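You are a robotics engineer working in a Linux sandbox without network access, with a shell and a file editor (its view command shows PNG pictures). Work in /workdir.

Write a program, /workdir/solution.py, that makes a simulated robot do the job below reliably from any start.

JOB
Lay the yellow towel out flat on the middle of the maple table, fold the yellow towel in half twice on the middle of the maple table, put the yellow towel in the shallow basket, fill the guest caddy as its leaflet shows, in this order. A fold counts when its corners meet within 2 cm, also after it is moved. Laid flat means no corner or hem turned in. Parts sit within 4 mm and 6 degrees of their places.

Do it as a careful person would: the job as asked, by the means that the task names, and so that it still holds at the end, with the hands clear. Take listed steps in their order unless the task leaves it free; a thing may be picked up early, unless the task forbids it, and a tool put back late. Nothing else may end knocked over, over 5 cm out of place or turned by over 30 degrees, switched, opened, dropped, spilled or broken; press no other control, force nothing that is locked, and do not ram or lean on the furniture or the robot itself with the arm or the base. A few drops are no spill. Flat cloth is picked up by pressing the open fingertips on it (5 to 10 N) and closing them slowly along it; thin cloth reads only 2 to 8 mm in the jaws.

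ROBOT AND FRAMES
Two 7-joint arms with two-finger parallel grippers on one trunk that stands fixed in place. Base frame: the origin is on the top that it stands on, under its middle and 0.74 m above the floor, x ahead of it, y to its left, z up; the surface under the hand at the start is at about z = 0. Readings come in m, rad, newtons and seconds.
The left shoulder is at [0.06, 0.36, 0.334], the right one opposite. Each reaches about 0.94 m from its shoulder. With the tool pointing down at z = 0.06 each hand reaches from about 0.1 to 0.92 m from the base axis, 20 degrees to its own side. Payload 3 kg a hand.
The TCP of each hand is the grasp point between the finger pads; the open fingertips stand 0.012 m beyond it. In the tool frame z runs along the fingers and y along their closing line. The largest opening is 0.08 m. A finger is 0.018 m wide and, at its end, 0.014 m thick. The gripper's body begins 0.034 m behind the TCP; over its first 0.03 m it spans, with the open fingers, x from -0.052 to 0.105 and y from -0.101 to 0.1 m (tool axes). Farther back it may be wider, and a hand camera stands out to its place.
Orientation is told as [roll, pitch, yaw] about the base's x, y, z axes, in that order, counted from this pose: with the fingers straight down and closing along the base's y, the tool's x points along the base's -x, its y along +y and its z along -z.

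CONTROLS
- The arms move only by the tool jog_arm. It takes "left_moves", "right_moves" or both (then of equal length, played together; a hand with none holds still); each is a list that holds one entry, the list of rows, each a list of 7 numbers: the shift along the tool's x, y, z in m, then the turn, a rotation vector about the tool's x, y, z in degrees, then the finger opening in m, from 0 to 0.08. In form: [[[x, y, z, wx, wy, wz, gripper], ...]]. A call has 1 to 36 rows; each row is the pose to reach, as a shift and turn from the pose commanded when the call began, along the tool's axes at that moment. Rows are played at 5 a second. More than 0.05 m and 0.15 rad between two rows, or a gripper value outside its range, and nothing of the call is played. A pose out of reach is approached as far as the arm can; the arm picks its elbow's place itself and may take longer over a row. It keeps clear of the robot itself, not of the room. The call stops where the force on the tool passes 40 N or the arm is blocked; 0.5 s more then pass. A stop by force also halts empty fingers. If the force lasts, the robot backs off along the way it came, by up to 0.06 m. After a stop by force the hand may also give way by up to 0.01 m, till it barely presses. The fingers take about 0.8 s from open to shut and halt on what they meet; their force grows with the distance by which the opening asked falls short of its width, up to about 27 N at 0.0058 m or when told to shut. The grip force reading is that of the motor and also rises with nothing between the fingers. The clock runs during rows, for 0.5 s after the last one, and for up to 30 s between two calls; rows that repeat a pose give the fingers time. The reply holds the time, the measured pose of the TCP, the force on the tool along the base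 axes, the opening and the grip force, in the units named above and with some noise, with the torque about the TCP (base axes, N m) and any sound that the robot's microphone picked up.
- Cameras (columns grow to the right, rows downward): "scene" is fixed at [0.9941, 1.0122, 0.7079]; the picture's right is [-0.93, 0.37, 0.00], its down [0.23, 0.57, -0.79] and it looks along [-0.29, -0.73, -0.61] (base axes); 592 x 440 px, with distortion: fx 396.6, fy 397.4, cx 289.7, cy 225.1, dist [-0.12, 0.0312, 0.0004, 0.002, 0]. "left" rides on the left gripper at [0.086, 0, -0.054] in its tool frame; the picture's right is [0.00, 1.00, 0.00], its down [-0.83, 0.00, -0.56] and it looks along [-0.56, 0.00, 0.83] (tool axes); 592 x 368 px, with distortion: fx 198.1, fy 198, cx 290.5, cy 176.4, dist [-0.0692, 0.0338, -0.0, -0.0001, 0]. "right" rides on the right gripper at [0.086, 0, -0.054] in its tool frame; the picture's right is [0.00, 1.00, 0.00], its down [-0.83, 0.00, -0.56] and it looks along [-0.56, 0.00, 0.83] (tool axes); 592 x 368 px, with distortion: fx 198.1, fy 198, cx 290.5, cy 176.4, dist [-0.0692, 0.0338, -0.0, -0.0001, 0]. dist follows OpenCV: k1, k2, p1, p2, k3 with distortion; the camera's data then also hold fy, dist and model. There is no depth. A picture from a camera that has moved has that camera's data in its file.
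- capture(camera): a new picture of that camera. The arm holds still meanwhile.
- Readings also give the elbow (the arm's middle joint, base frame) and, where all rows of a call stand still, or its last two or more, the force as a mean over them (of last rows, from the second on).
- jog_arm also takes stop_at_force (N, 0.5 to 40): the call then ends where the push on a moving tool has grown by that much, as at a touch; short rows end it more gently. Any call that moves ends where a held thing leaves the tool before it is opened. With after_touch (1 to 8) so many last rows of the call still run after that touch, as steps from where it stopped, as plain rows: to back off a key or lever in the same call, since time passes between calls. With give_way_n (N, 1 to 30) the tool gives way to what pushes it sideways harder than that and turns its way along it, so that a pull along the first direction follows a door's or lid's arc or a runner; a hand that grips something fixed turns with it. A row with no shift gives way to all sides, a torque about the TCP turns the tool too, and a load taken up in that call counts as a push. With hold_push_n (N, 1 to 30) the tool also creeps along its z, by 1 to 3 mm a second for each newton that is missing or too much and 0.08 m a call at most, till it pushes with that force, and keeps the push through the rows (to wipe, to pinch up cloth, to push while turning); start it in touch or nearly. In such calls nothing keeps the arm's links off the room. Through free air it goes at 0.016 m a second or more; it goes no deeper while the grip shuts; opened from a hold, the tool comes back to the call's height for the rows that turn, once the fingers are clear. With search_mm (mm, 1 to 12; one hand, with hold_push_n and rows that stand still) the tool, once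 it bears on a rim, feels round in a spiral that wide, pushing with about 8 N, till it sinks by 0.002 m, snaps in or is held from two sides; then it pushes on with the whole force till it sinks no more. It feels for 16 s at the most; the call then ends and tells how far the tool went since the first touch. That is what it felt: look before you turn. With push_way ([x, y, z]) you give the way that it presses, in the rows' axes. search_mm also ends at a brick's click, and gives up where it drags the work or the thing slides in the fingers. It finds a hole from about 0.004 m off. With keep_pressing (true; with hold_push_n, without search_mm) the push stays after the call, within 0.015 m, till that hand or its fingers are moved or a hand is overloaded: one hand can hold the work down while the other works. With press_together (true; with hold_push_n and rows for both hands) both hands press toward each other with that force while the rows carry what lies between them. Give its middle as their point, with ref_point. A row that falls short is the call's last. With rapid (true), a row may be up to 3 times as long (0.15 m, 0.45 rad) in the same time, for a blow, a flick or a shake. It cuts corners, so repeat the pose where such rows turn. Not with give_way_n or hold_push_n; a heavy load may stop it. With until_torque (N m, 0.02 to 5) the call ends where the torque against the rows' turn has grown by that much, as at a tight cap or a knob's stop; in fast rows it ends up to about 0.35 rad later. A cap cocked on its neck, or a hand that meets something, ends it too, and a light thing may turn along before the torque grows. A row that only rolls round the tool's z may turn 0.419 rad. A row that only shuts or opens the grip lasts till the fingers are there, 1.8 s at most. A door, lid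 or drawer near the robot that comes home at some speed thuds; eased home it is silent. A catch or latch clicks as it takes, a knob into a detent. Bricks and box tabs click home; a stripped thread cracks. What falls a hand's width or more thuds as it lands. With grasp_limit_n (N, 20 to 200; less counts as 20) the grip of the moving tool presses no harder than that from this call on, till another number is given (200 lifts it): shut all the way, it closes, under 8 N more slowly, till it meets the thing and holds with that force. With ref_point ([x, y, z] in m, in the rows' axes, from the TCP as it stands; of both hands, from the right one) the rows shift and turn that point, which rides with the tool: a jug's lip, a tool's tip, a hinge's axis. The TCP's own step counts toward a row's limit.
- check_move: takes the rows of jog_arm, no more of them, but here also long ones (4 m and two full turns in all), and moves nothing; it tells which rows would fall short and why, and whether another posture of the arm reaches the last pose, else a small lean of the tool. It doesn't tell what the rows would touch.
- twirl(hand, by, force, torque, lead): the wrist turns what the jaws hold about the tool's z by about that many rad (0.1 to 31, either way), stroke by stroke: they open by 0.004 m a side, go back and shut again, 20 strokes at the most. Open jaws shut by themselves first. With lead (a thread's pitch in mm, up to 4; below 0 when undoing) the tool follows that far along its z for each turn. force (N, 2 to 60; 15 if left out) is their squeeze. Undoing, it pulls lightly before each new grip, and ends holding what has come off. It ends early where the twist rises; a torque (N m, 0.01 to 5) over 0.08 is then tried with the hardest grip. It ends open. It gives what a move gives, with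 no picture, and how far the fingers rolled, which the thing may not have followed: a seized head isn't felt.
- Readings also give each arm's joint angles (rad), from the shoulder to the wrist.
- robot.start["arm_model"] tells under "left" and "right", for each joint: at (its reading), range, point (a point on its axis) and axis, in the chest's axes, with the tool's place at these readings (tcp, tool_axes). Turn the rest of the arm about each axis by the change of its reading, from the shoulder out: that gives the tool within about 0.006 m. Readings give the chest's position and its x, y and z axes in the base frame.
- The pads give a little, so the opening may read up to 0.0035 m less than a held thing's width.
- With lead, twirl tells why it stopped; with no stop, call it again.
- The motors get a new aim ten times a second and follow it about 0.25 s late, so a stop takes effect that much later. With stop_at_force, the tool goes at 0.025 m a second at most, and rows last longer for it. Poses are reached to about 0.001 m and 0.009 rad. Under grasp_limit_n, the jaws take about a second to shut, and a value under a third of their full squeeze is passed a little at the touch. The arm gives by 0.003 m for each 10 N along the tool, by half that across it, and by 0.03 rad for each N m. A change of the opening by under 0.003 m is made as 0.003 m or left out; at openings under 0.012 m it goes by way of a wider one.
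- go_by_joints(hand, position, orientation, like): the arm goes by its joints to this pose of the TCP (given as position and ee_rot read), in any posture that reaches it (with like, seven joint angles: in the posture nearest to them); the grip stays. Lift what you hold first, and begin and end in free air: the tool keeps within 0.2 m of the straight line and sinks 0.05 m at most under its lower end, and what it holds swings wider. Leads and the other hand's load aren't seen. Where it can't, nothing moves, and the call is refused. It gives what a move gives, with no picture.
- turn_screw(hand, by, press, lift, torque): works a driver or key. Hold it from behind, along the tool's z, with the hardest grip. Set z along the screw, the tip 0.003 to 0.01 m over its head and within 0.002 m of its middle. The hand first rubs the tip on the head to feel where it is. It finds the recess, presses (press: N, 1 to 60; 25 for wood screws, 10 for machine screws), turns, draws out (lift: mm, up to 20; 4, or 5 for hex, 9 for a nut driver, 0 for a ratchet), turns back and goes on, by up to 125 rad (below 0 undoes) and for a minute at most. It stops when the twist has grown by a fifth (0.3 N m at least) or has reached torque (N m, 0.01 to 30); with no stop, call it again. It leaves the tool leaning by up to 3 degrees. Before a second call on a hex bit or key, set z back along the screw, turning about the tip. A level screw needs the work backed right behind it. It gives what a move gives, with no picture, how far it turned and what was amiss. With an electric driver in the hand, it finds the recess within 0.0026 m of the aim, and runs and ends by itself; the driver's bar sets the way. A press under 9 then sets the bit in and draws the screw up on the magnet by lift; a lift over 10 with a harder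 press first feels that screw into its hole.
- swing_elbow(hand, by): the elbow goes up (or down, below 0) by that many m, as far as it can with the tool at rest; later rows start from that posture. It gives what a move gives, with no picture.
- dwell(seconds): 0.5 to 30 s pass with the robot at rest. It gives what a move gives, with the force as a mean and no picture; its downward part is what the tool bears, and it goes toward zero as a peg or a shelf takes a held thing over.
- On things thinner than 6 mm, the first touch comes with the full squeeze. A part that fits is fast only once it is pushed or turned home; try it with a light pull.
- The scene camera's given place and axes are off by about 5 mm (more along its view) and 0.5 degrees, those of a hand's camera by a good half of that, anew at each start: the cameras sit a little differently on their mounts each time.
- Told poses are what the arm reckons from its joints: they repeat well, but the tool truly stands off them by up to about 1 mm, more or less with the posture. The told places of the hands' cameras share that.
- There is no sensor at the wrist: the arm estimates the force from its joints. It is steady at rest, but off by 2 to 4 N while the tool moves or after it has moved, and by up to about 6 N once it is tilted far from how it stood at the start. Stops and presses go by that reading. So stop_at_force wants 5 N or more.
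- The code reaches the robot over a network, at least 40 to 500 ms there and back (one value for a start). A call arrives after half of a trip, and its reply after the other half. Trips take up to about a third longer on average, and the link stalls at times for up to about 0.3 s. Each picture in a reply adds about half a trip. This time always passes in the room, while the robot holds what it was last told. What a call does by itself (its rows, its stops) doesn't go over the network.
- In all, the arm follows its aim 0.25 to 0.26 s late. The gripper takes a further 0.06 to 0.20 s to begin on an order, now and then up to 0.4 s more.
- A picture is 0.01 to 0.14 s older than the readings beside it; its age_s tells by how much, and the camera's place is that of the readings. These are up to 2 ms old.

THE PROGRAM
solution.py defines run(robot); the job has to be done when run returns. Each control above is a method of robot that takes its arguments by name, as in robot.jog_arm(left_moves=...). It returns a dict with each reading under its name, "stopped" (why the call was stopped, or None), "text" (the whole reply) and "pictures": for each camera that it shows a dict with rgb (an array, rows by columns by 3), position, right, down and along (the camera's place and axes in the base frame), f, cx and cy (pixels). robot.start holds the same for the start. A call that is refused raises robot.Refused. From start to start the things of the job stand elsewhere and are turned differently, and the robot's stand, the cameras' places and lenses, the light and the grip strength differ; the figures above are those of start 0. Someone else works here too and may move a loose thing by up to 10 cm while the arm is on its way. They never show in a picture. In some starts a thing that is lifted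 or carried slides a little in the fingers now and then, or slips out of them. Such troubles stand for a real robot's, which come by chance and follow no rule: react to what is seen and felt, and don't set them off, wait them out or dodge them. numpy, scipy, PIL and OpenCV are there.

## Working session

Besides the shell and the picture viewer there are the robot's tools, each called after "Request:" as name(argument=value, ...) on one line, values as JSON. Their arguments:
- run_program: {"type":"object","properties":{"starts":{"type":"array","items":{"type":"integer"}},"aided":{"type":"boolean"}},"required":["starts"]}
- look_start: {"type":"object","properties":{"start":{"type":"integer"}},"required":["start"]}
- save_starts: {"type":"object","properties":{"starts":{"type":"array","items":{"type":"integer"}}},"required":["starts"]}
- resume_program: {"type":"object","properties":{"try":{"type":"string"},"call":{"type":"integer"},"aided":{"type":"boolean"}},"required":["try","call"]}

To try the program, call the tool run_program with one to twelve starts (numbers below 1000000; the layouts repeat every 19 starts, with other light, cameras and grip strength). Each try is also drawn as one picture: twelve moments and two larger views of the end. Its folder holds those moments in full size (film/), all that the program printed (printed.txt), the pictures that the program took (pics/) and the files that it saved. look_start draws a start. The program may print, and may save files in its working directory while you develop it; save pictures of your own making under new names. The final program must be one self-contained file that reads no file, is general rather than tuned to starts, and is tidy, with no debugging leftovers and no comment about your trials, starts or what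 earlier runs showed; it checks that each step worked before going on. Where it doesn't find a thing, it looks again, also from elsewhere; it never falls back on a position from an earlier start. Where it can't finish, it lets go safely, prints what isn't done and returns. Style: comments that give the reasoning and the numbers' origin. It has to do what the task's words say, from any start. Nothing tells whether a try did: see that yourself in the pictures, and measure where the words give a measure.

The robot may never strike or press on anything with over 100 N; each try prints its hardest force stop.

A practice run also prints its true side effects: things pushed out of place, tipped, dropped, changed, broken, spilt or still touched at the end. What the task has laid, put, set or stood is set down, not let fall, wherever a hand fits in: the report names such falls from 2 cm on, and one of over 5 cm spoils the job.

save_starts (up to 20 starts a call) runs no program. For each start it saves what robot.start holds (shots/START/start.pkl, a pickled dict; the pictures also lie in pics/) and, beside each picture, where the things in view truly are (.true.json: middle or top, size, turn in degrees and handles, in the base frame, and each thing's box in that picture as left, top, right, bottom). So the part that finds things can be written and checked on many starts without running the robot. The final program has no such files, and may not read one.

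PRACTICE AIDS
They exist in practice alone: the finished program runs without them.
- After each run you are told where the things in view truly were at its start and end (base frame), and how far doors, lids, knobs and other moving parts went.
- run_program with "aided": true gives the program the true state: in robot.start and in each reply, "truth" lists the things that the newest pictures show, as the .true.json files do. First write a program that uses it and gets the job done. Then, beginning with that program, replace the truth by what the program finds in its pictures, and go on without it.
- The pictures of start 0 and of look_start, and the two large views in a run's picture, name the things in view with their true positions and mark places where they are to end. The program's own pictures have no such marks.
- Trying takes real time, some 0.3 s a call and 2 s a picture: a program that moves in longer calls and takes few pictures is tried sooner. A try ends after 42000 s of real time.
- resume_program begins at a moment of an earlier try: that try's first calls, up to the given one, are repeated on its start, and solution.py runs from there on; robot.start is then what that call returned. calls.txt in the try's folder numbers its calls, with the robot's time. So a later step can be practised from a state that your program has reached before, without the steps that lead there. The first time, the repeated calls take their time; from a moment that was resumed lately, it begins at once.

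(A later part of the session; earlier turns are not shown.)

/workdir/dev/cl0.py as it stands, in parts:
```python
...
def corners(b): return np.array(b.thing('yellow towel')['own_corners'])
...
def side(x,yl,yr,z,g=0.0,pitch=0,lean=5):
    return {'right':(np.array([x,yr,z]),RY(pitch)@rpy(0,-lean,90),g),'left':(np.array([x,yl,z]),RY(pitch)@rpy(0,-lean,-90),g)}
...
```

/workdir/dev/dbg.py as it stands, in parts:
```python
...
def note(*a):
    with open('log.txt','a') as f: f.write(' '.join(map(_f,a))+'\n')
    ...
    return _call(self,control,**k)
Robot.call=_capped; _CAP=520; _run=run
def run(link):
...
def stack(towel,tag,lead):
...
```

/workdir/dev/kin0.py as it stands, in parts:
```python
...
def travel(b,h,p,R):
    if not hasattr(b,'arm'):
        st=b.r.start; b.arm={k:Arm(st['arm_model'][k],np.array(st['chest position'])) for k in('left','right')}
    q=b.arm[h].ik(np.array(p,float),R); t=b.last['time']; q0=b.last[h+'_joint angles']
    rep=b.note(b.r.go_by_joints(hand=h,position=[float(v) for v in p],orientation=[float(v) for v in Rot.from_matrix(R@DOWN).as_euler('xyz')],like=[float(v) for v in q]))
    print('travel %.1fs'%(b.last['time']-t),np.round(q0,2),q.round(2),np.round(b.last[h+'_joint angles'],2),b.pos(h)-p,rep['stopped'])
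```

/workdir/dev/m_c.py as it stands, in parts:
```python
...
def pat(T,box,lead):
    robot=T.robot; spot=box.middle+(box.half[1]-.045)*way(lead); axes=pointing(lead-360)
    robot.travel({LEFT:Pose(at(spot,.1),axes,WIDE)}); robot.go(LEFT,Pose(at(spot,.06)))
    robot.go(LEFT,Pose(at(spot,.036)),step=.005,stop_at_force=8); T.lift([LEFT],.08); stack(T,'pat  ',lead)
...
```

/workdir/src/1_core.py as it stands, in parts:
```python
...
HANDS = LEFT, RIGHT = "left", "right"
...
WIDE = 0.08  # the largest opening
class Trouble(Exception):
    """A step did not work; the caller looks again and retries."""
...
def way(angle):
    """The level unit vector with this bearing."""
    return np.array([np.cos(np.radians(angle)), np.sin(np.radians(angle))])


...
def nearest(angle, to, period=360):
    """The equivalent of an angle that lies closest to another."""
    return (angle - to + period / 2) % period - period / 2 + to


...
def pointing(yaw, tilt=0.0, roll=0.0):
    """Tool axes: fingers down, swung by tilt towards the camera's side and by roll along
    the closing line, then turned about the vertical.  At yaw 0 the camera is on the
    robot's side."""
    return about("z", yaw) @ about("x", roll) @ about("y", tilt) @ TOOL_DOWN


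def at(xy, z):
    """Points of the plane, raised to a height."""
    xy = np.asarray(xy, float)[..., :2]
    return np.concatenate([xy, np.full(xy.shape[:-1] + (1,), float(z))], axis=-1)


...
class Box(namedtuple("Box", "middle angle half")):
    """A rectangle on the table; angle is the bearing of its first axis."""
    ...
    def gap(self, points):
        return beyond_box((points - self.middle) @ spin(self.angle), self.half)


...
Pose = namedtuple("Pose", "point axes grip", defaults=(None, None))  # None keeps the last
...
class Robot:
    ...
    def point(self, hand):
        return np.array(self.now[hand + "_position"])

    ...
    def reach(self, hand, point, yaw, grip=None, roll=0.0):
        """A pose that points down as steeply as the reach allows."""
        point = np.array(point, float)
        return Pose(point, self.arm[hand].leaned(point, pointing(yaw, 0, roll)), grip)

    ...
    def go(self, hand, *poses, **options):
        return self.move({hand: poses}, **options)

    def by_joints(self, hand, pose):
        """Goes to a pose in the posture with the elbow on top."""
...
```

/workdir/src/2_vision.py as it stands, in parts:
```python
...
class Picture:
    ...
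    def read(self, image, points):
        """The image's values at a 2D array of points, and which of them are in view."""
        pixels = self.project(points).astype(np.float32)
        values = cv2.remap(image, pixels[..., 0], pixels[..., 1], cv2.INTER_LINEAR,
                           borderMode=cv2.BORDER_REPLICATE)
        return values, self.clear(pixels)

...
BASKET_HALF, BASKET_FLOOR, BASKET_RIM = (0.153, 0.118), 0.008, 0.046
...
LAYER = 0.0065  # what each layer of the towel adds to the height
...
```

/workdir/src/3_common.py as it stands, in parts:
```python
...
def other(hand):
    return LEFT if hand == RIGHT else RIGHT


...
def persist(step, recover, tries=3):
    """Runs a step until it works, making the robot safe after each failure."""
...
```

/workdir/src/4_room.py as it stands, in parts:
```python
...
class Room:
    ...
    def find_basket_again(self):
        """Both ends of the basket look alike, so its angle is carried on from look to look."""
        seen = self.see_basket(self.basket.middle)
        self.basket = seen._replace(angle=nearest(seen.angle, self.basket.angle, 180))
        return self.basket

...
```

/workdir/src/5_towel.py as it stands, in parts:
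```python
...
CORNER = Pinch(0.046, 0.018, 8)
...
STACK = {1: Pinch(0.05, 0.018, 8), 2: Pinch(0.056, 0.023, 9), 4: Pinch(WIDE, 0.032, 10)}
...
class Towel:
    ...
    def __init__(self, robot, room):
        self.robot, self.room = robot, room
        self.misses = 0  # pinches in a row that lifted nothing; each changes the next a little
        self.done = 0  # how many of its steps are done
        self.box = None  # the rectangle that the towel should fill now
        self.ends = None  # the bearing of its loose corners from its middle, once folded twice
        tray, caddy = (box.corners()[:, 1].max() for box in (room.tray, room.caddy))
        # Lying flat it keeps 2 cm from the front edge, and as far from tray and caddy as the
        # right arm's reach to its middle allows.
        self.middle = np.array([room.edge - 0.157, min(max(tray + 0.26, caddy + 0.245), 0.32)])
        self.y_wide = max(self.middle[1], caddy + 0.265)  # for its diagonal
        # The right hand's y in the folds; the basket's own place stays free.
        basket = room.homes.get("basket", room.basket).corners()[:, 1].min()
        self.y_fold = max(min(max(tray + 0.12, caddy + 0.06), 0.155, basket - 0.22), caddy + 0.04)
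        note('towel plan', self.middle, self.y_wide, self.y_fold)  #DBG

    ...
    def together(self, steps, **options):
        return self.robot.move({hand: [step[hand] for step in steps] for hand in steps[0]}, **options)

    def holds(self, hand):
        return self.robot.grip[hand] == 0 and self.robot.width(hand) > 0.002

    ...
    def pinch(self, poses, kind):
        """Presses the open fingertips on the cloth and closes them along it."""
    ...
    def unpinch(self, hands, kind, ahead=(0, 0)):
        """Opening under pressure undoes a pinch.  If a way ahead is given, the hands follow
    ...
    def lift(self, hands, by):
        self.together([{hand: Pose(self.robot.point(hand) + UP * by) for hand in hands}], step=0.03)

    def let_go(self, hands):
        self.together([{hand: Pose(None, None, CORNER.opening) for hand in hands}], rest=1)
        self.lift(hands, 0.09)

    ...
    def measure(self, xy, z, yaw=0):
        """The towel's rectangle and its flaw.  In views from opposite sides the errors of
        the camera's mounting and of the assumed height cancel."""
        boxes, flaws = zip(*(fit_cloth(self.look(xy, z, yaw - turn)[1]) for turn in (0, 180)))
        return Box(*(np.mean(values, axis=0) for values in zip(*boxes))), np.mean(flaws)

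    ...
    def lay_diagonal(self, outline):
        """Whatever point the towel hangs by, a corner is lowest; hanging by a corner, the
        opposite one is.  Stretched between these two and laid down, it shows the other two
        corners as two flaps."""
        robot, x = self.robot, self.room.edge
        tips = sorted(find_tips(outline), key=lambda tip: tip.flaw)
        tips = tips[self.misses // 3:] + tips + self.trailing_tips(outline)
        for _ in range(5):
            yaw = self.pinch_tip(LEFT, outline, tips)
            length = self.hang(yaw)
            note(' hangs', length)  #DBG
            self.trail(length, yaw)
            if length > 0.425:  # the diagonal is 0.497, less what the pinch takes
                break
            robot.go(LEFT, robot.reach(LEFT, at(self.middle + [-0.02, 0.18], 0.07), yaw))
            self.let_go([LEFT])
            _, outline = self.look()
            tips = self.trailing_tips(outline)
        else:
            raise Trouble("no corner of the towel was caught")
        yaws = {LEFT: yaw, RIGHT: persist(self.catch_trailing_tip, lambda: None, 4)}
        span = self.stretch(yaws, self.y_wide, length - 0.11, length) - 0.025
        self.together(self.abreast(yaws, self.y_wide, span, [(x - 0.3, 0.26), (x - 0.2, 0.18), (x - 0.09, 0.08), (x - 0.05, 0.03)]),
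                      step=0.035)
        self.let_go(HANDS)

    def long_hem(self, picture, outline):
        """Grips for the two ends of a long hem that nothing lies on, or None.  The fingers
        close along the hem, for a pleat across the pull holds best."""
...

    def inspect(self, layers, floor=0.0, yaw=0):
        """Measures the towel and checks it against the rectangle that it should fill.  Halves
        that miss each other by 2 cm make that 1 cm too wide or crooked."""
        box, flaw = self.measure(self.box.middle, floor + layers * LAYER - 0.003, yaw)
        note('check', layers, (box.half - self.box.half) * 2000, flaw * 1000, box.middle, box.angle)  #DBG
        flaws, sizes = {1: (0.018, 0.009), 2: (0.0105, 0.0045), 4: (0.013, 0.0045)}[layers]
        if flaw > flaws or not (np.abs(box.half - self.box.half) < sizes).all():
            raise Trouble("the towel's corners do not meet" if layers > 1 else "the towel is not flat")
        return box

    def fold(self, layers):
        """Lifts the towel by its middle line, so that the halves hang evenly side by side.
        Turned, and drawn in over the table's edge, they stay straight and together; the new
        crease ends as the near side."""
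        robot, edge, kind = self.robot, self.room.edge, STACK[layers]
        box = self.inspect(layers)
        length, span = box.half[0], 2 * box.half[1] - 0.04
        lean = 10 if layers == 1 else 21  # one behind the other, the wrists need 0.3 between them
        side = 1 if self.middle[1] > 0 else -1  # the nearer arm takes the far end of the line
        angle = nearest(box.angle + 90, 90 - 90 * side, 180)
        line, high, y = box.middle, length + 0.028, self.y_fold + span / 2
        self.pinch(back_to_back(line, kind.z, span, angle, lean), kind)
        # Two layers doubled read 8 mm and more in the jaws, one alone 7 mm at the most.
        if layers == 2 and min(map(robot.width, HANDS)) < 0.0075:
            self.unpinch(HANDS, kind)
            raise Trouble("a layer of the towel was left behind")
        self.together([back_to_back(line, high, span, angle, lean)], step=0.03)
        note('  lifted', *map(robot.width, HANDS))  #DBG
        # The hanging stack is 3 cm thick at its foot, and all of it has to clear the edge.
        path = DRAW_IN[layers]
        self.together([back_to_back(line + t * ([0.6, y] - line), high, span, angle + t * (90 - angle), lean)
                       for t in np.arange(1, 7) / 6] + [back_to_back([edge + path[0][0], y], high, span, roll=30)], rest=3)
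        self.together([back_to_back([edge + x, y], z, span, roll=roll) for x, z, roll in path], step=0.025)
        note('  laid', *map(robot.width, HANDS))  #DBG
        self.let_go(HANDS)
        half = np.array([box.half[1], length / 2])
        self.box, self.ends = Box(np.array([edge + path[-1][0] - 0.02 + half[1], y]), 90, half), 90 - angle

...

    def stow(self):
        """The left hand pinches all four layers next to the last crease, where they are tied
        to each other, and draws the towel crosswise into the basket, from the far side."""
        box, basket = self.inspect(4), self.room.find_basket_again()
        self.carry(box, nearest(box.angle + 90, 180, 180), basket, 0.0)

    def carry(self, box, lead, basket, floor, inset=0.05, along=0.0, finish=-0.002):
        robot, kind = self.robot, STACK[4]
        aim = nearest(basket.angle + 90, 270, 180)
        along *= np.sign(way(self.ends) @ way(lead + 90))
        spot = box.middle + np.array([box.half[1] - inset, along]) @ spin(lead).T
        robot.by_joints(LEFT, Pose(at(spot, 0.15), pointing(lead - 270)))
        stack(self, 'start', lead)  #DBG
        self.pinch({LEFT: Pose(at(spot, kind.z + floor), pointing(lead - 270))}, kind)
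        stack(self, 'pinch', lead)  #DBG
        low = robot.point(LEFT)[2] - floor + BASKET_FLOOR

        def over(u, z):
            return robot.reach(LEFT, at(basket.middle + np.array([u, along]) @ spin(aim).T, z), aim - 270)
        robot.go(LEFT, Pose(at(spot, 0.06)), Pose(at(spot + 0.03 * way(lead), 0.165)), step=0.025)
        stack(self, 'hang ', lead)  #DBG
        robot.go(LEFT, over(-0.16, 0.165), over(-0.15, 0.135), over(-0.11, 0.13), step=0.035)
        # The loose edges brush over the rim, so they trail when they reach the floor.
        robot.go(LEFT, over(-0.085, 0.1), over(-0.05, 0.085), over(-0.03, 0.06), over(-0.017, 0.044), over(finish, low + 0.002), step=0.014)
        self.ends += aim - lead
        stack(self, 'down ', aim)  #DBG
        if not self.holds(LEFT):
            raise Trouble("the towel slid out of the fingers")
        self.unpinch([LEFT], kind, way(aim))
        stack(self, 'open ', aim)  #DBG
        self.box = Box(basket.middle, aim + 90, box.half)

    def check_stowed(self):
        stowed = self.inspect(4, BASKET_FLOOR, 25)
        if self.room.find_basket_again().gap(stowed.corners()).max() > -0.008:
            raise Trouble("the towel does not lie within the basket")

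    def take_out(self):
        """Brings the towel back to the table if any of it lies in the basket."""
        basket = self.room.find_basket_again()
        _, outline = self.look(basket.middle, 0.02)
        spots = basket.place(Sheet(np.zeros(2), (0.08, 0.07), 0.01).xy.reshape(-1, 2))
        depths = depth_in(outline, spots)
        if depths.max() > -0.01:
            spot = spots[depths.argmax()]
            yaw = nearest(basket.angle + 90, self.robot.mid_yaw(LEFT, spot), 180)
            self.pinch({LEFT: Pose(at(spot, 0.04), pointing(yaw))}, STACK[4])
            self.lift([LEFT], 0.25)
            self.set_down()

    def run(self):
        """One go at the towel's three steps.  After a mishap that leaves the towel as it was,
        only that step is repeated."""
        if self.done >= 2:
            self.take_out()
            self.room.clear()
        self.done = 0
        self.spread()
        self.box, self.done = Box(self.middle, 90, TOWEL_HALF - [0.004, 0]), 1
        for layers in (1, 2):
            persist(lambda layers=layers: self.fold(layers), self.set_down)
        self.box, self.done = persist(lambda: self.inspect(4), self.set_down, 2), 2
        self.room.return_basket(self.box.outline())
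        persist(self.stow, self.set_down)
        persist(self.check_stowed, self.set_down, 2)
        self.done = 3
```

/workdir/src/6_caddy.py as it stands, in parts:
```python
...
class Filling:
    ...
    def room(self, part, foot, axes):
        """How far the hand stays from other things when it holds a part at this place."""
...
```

```bash
cd /workdir; cp -r src dev/src_070; python3 - <<'E'
import re
p='/workdir/src/5_towel.py'; s=open(p).read()
def rep(a,b):
    global s
    assert s.count(a)==1,(s.count(a),a); s=s.replace(a,b)
rep('''        self.ends = None  # the bearing of its loose corners from its middle, once folded twice
''','')
rep('''        line, high, y = box.middle, length + 0.028, self.y_fold + span / 2
''','''        # The half that ends below runs round the outside of the bend at the jaws, so it is
        # left 4 mm longer than the other.
        line, high, y = box.middle - 0.002 * way(angle + 90), length + 0.028, self.y_fold + span / 2
''')
rep('''        self.let_go(HANDS)
        half = np.array([box.half[1], length / 2])
        self.box, self.ends = Box(np.array([edge + path[-1][0] - 0.02 + half[1], y]), 90, half), 90 - angle
''','''        self.let_go(HANDS, 0.045 if layers == 1 else 0)
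        half = np.array([box.half[1], length / 2])
        self.box = Box(np.array([edge + path[-1][0] - 0.02 + half[1], y]), 90, half)
        self.ends = 90 - angle  #DBG
''')
rep('''    def let_go(self, hands):
        self.together([{hand: Pose(None, None, CORNER.opening) for hand in hands}], rest=1)
''','''    def let_go(self, hands, stroke=0.0):
        """A stroke towards the robot lays over the pleats that the fingers leave standing."""
        self.together([{hand: Pose(None, None, CORNER.opening) for hand in hands}], rest=1)
        if stroke:
            self.together([{hand: Pose(self.robot.point(hand) - [stroke, 0, 0]) for hand in hands}], step=0.015)
''')
a=s.index('    def stow(self):'); b=s.index('    def take_out(self):')
s=s[:a]+'''    def stow(self):
        """The left hand pinches all four layers next to the last crease, where they are tied
        to each other, and draws the towel crosswise into the basket, from the far side."""
        robot, kind = self.robot, STACK[4]
        box, basket = self.inspect(4), self.room.find_basket_again()
        lead, aim = nearest(box.angle + 90, 180, 180), nearest(basket.angle + 90, 270, 180)
        spot = box.middle + (box.half[1] - kind.opening / 2 - 0.007) * way(lead)
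        robot.by_joints(LEFT, Pose(at(spot, 0.15), pointing(lead - 270)))
        stack(self, 'start', lead)  #DBG
        self.pinch({LEFT: Pose(at(spot, kind.z), pointing(lead - 270))}, kind)
        stack(self, 'pinch', lead)  #DBG
        low = robot.point(LEFT)[2] + BASKET_FLOOR + 0.002

        def over(*path):
            return [robot.reach(LEFT, at(basket.middle + u * way(aim), z), aim - 270) for u, z in path]
        robot.go(LEFT, Pose(at(spot, 0.06)), Pose(at(spot + 0.03 * way(lead), 0.165)), step=0.025)
        stack(self, 'hang ', lead)  #DBG
        robot.go(LEFT, *over((-0.16, 0.165), (-0.15, 0.135), (-0.11, 0.13)), step=0.035)
        # The loose edges brush over the rim, so they trail when they reach the floor.
        robot.go(LEFT, *over((-0.085, 0.1), (-0.05, 0.085), (-0.03, 0.06), (-0.017, 0.044), (0.007, low)), step=0.014)
        self.ends += aim - lead  #DBG
        stack(self, 'down ', aim)  #DBG
        if not self.holds(LEFT):
            raise Trouble("the towel slid out of the fingers")
        self.unpinch([LEFT], kind, way(aim))
        stack(self, 'open ', aim)  #DBG
        self.box = Box(basket.middle, aim + 90, box.half)

    def smooth(self):
        """Pats down the pleat that the pinch has left, until the towel is as wide as before."""
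        robot = self.robot
        for pats in range(3):
            box, _ = self.measure(self.box.middle, BASKET_FLOOR + 4 * LAYER - 0.003, 25)
            note('smooth', (box.half - self.box.half) * 2000, _ * 1000, (box.middle - self.box.middle) * 1000)  #DBG
            if box.half[1] > self.box.half[1] - 0.003 or pats == 2:
                return box
            aim = nearest(box.angle + 90, 270, 180)
            spot = box.middle + (box.half[1] - 0.045) * way(aim)
            robot.travel({LEFT: Pose(at(spot, 0.1), pointing(aim - 360), WIDE)})
            robot.go(LEFT, Pose(at(spot, 0.06)))
            robot.go(LEFT, Pose(at(spot, 0.036)), step=0.005, stop_at_force=8)
            self.lift([LEFT], 0.08)
            stack(self, 'pat  ', aim)  #DBG

    def check_stowed(self):
        box = self.smooth()
        if np.abs(box.half - self.box.half).max() > 0.006:
            raise Trouble("the towel's corners no longer meet")
        if self.room.find_basket_again().gap(box.corners()).max() > -0.008:
            raise Trouble("the towel does not lie within the basket")

'''+s[b:]
rep('''    def inspect(self, layers, floor=0.0, yaw=0):''','''    def inspect(self, layers):''')
rep('''self.measure(self.box.middle, floor + layers * LAYER - 0.003, yaw)
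        note('check\'''','''self.measure(self.box.middle, layers * LAYER - 0.003)
        note('check\'''')
rep('''{1: (0.018, 0.009), 2: (0.0105, 0.0045), 4: (0.013, 0.0045)}[layers]''','''{1: (0.018, 0.009), 2: (0.016, 0.005), 4: (0.013, 0.0045)}[layers]''')
rep('''        persist(self.check_stowed, self.set_down, 2)
''','''        persist(self.check_stowed, self.set_down, 1)
''')
open(p,'w').write(s)
E
sed -i 's/_CAP=520/_CAP=1100/' dev/dbg.py; cat dev/t30.py; python3 build.py final; python3 build.py debug
```

```text
exec(open('/workdir/dev/mock.py').read())
def note(*a): pass
def stack(*a): pass
exec(open('/workdir/dev/m_c.py').read().split('def run')[0].replace('_whole=run',''))
for s in range(19):
    m=Mock([]); robot=m.R=Robot(m); room=mock_room(robot,s); T=Towel(robot,room); print('layout',s,end=' ')
    oj=m.jog_arm; J=[]
    def jog(**k):
        r=oj(**k); J.append(r['left_joint angles']); return r
    m.jog_arm=jog
    def measure(xy,z,yaw=0):
        for turn in (0,180): robot.travel({RIGHT:T.aside(),LEFT:overhead(np.array([xy[0],max(xy[1],-.02)])-0.03*way(yaw-turn),.38,yaw-turn,15,None)})
        return T.box._replace(angle=nearest(T.box.angle,90,180)),0
    T.measure=measure
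    try:
        T.box=Box(T.middle,90,TOWEL_HALF); T.fold(1); T.fold(2); b=T.box
        room.basket=room.homes['basket']
        def again():
            robot.travel({LEFT:overhead(room.basket.middle-[.03,0],.45,0,15,None)}); return room.basket
        room.find_basket_again=again; n=len(J); T.stow(); print('j7 %.2f %.2f'%(np.min(J[n+3:],0)[6],np.max(J[n+3:],0)[6]),end=' ')
        box,_=measure(room.basket.middle,0,25); lead=nearest(box.angle+90,270,180); pat(T,box,lead); measure(room.basket.middle,0,25); T.carry(box,lead,room.basket,.008); print(room.basket.middle,room.basket.angle)
    except Trouble as e: print(e)
unused set() set()
1582 lines
1686 lines
```

```bash
cd /workdir; sed -i 's/persist(self.check_stowed, self.set_down, 1)/persist(self.check_stowed, self.set_down, 2)/' src/5_towel.py; python3 - <<'E'
p='/workdir/dev/t30.py'; s=open(p).read()
s=s.replace("exec(open('/workdir/dev/m_c.py').read().split('def run')[0].replace('_whole=run',''))\n","")
s=s.replace("box,_=measure(room.basket.middle,0,25); lead=nearest(box.angle+90,270,180); pat(T,box,lead); measure(room.basket.middle,0,25); T.carry(box,lead,room.basket,.008); print","T.measure=lambda *a:(measure(*a)[0]._replace(half=T.box.half-[0,.005]),0); T.check_stowed(); print")
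open(p,'w').write(s)
E
python3 dev/t30.py | grep -v "^stretch right" | cut -c1-150 | head -60; python3 build.py debug
```

```text
layout 0 j7 -2.58 0.17 [0.507 0.483] 20.0
layout 1 j7 -2.78 -0.27 [0.512 0.521] -9.0
layout 2 stretch right [0.773 0.155 0.236] 0.701
j7 -2.81 -0.15 [0.494 0.623] 18.0
layout 3 j7 -2.59 -0.06 [0.534 0.545] 13.0
layout 4 j7 -2.67 -0.35 [0.522 0.573] -10.0
layout 5 stretch right [0.773 0.155 0.236] 0.701
j7 -2.81 -0.31 [0.484 0.58 ] 5.0
layout 6 j7 -2.39 0.32 [0.529 0.389] 17.0
layout 7 j7 -2.65 -0.00 [0.478 0.44 ] 5.0
layout 8 j7 -2.56 0.15 [0.499 0.412] 10.0
layout 9 stretch right [0.773 0.155 0.236] 0.701
j7 -2.81 -0.34 [0.531 0.569] -2.0
layout 10 stretch right [0.773 0.155 0.236] 0.701
j7 -2.81 -0.34 [0.548 0.574] -3.0
layout 11 stretch right [0.773 0.149 0.127] 0.7
j7 -2.79 -0.45 [0.489 0.637] 3.0
layout 12 j7 -2.57 -0.13 [0.524 0.508] 5.0
layout 13 j7 -2.58 -0.07 [0.546 0.413] -3.0
layout 14 j7 -2.78 -0.29 [0.479 0.561] 4.0
layout 15 j7 -2.30 0.33 [0.512 0.164] -10.0
layout 16 stretch right [0.773 0.155 0.236] 0.701
j7 -2.81 -0.32 [0.525 0.553] -25.0
layout 17 j7 -2.52 -0.12 [0.504 0.428] -29.0
layout 18 j7 -2.58 -0.27 [0.511 0.521] -12.0
1686 lines
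```

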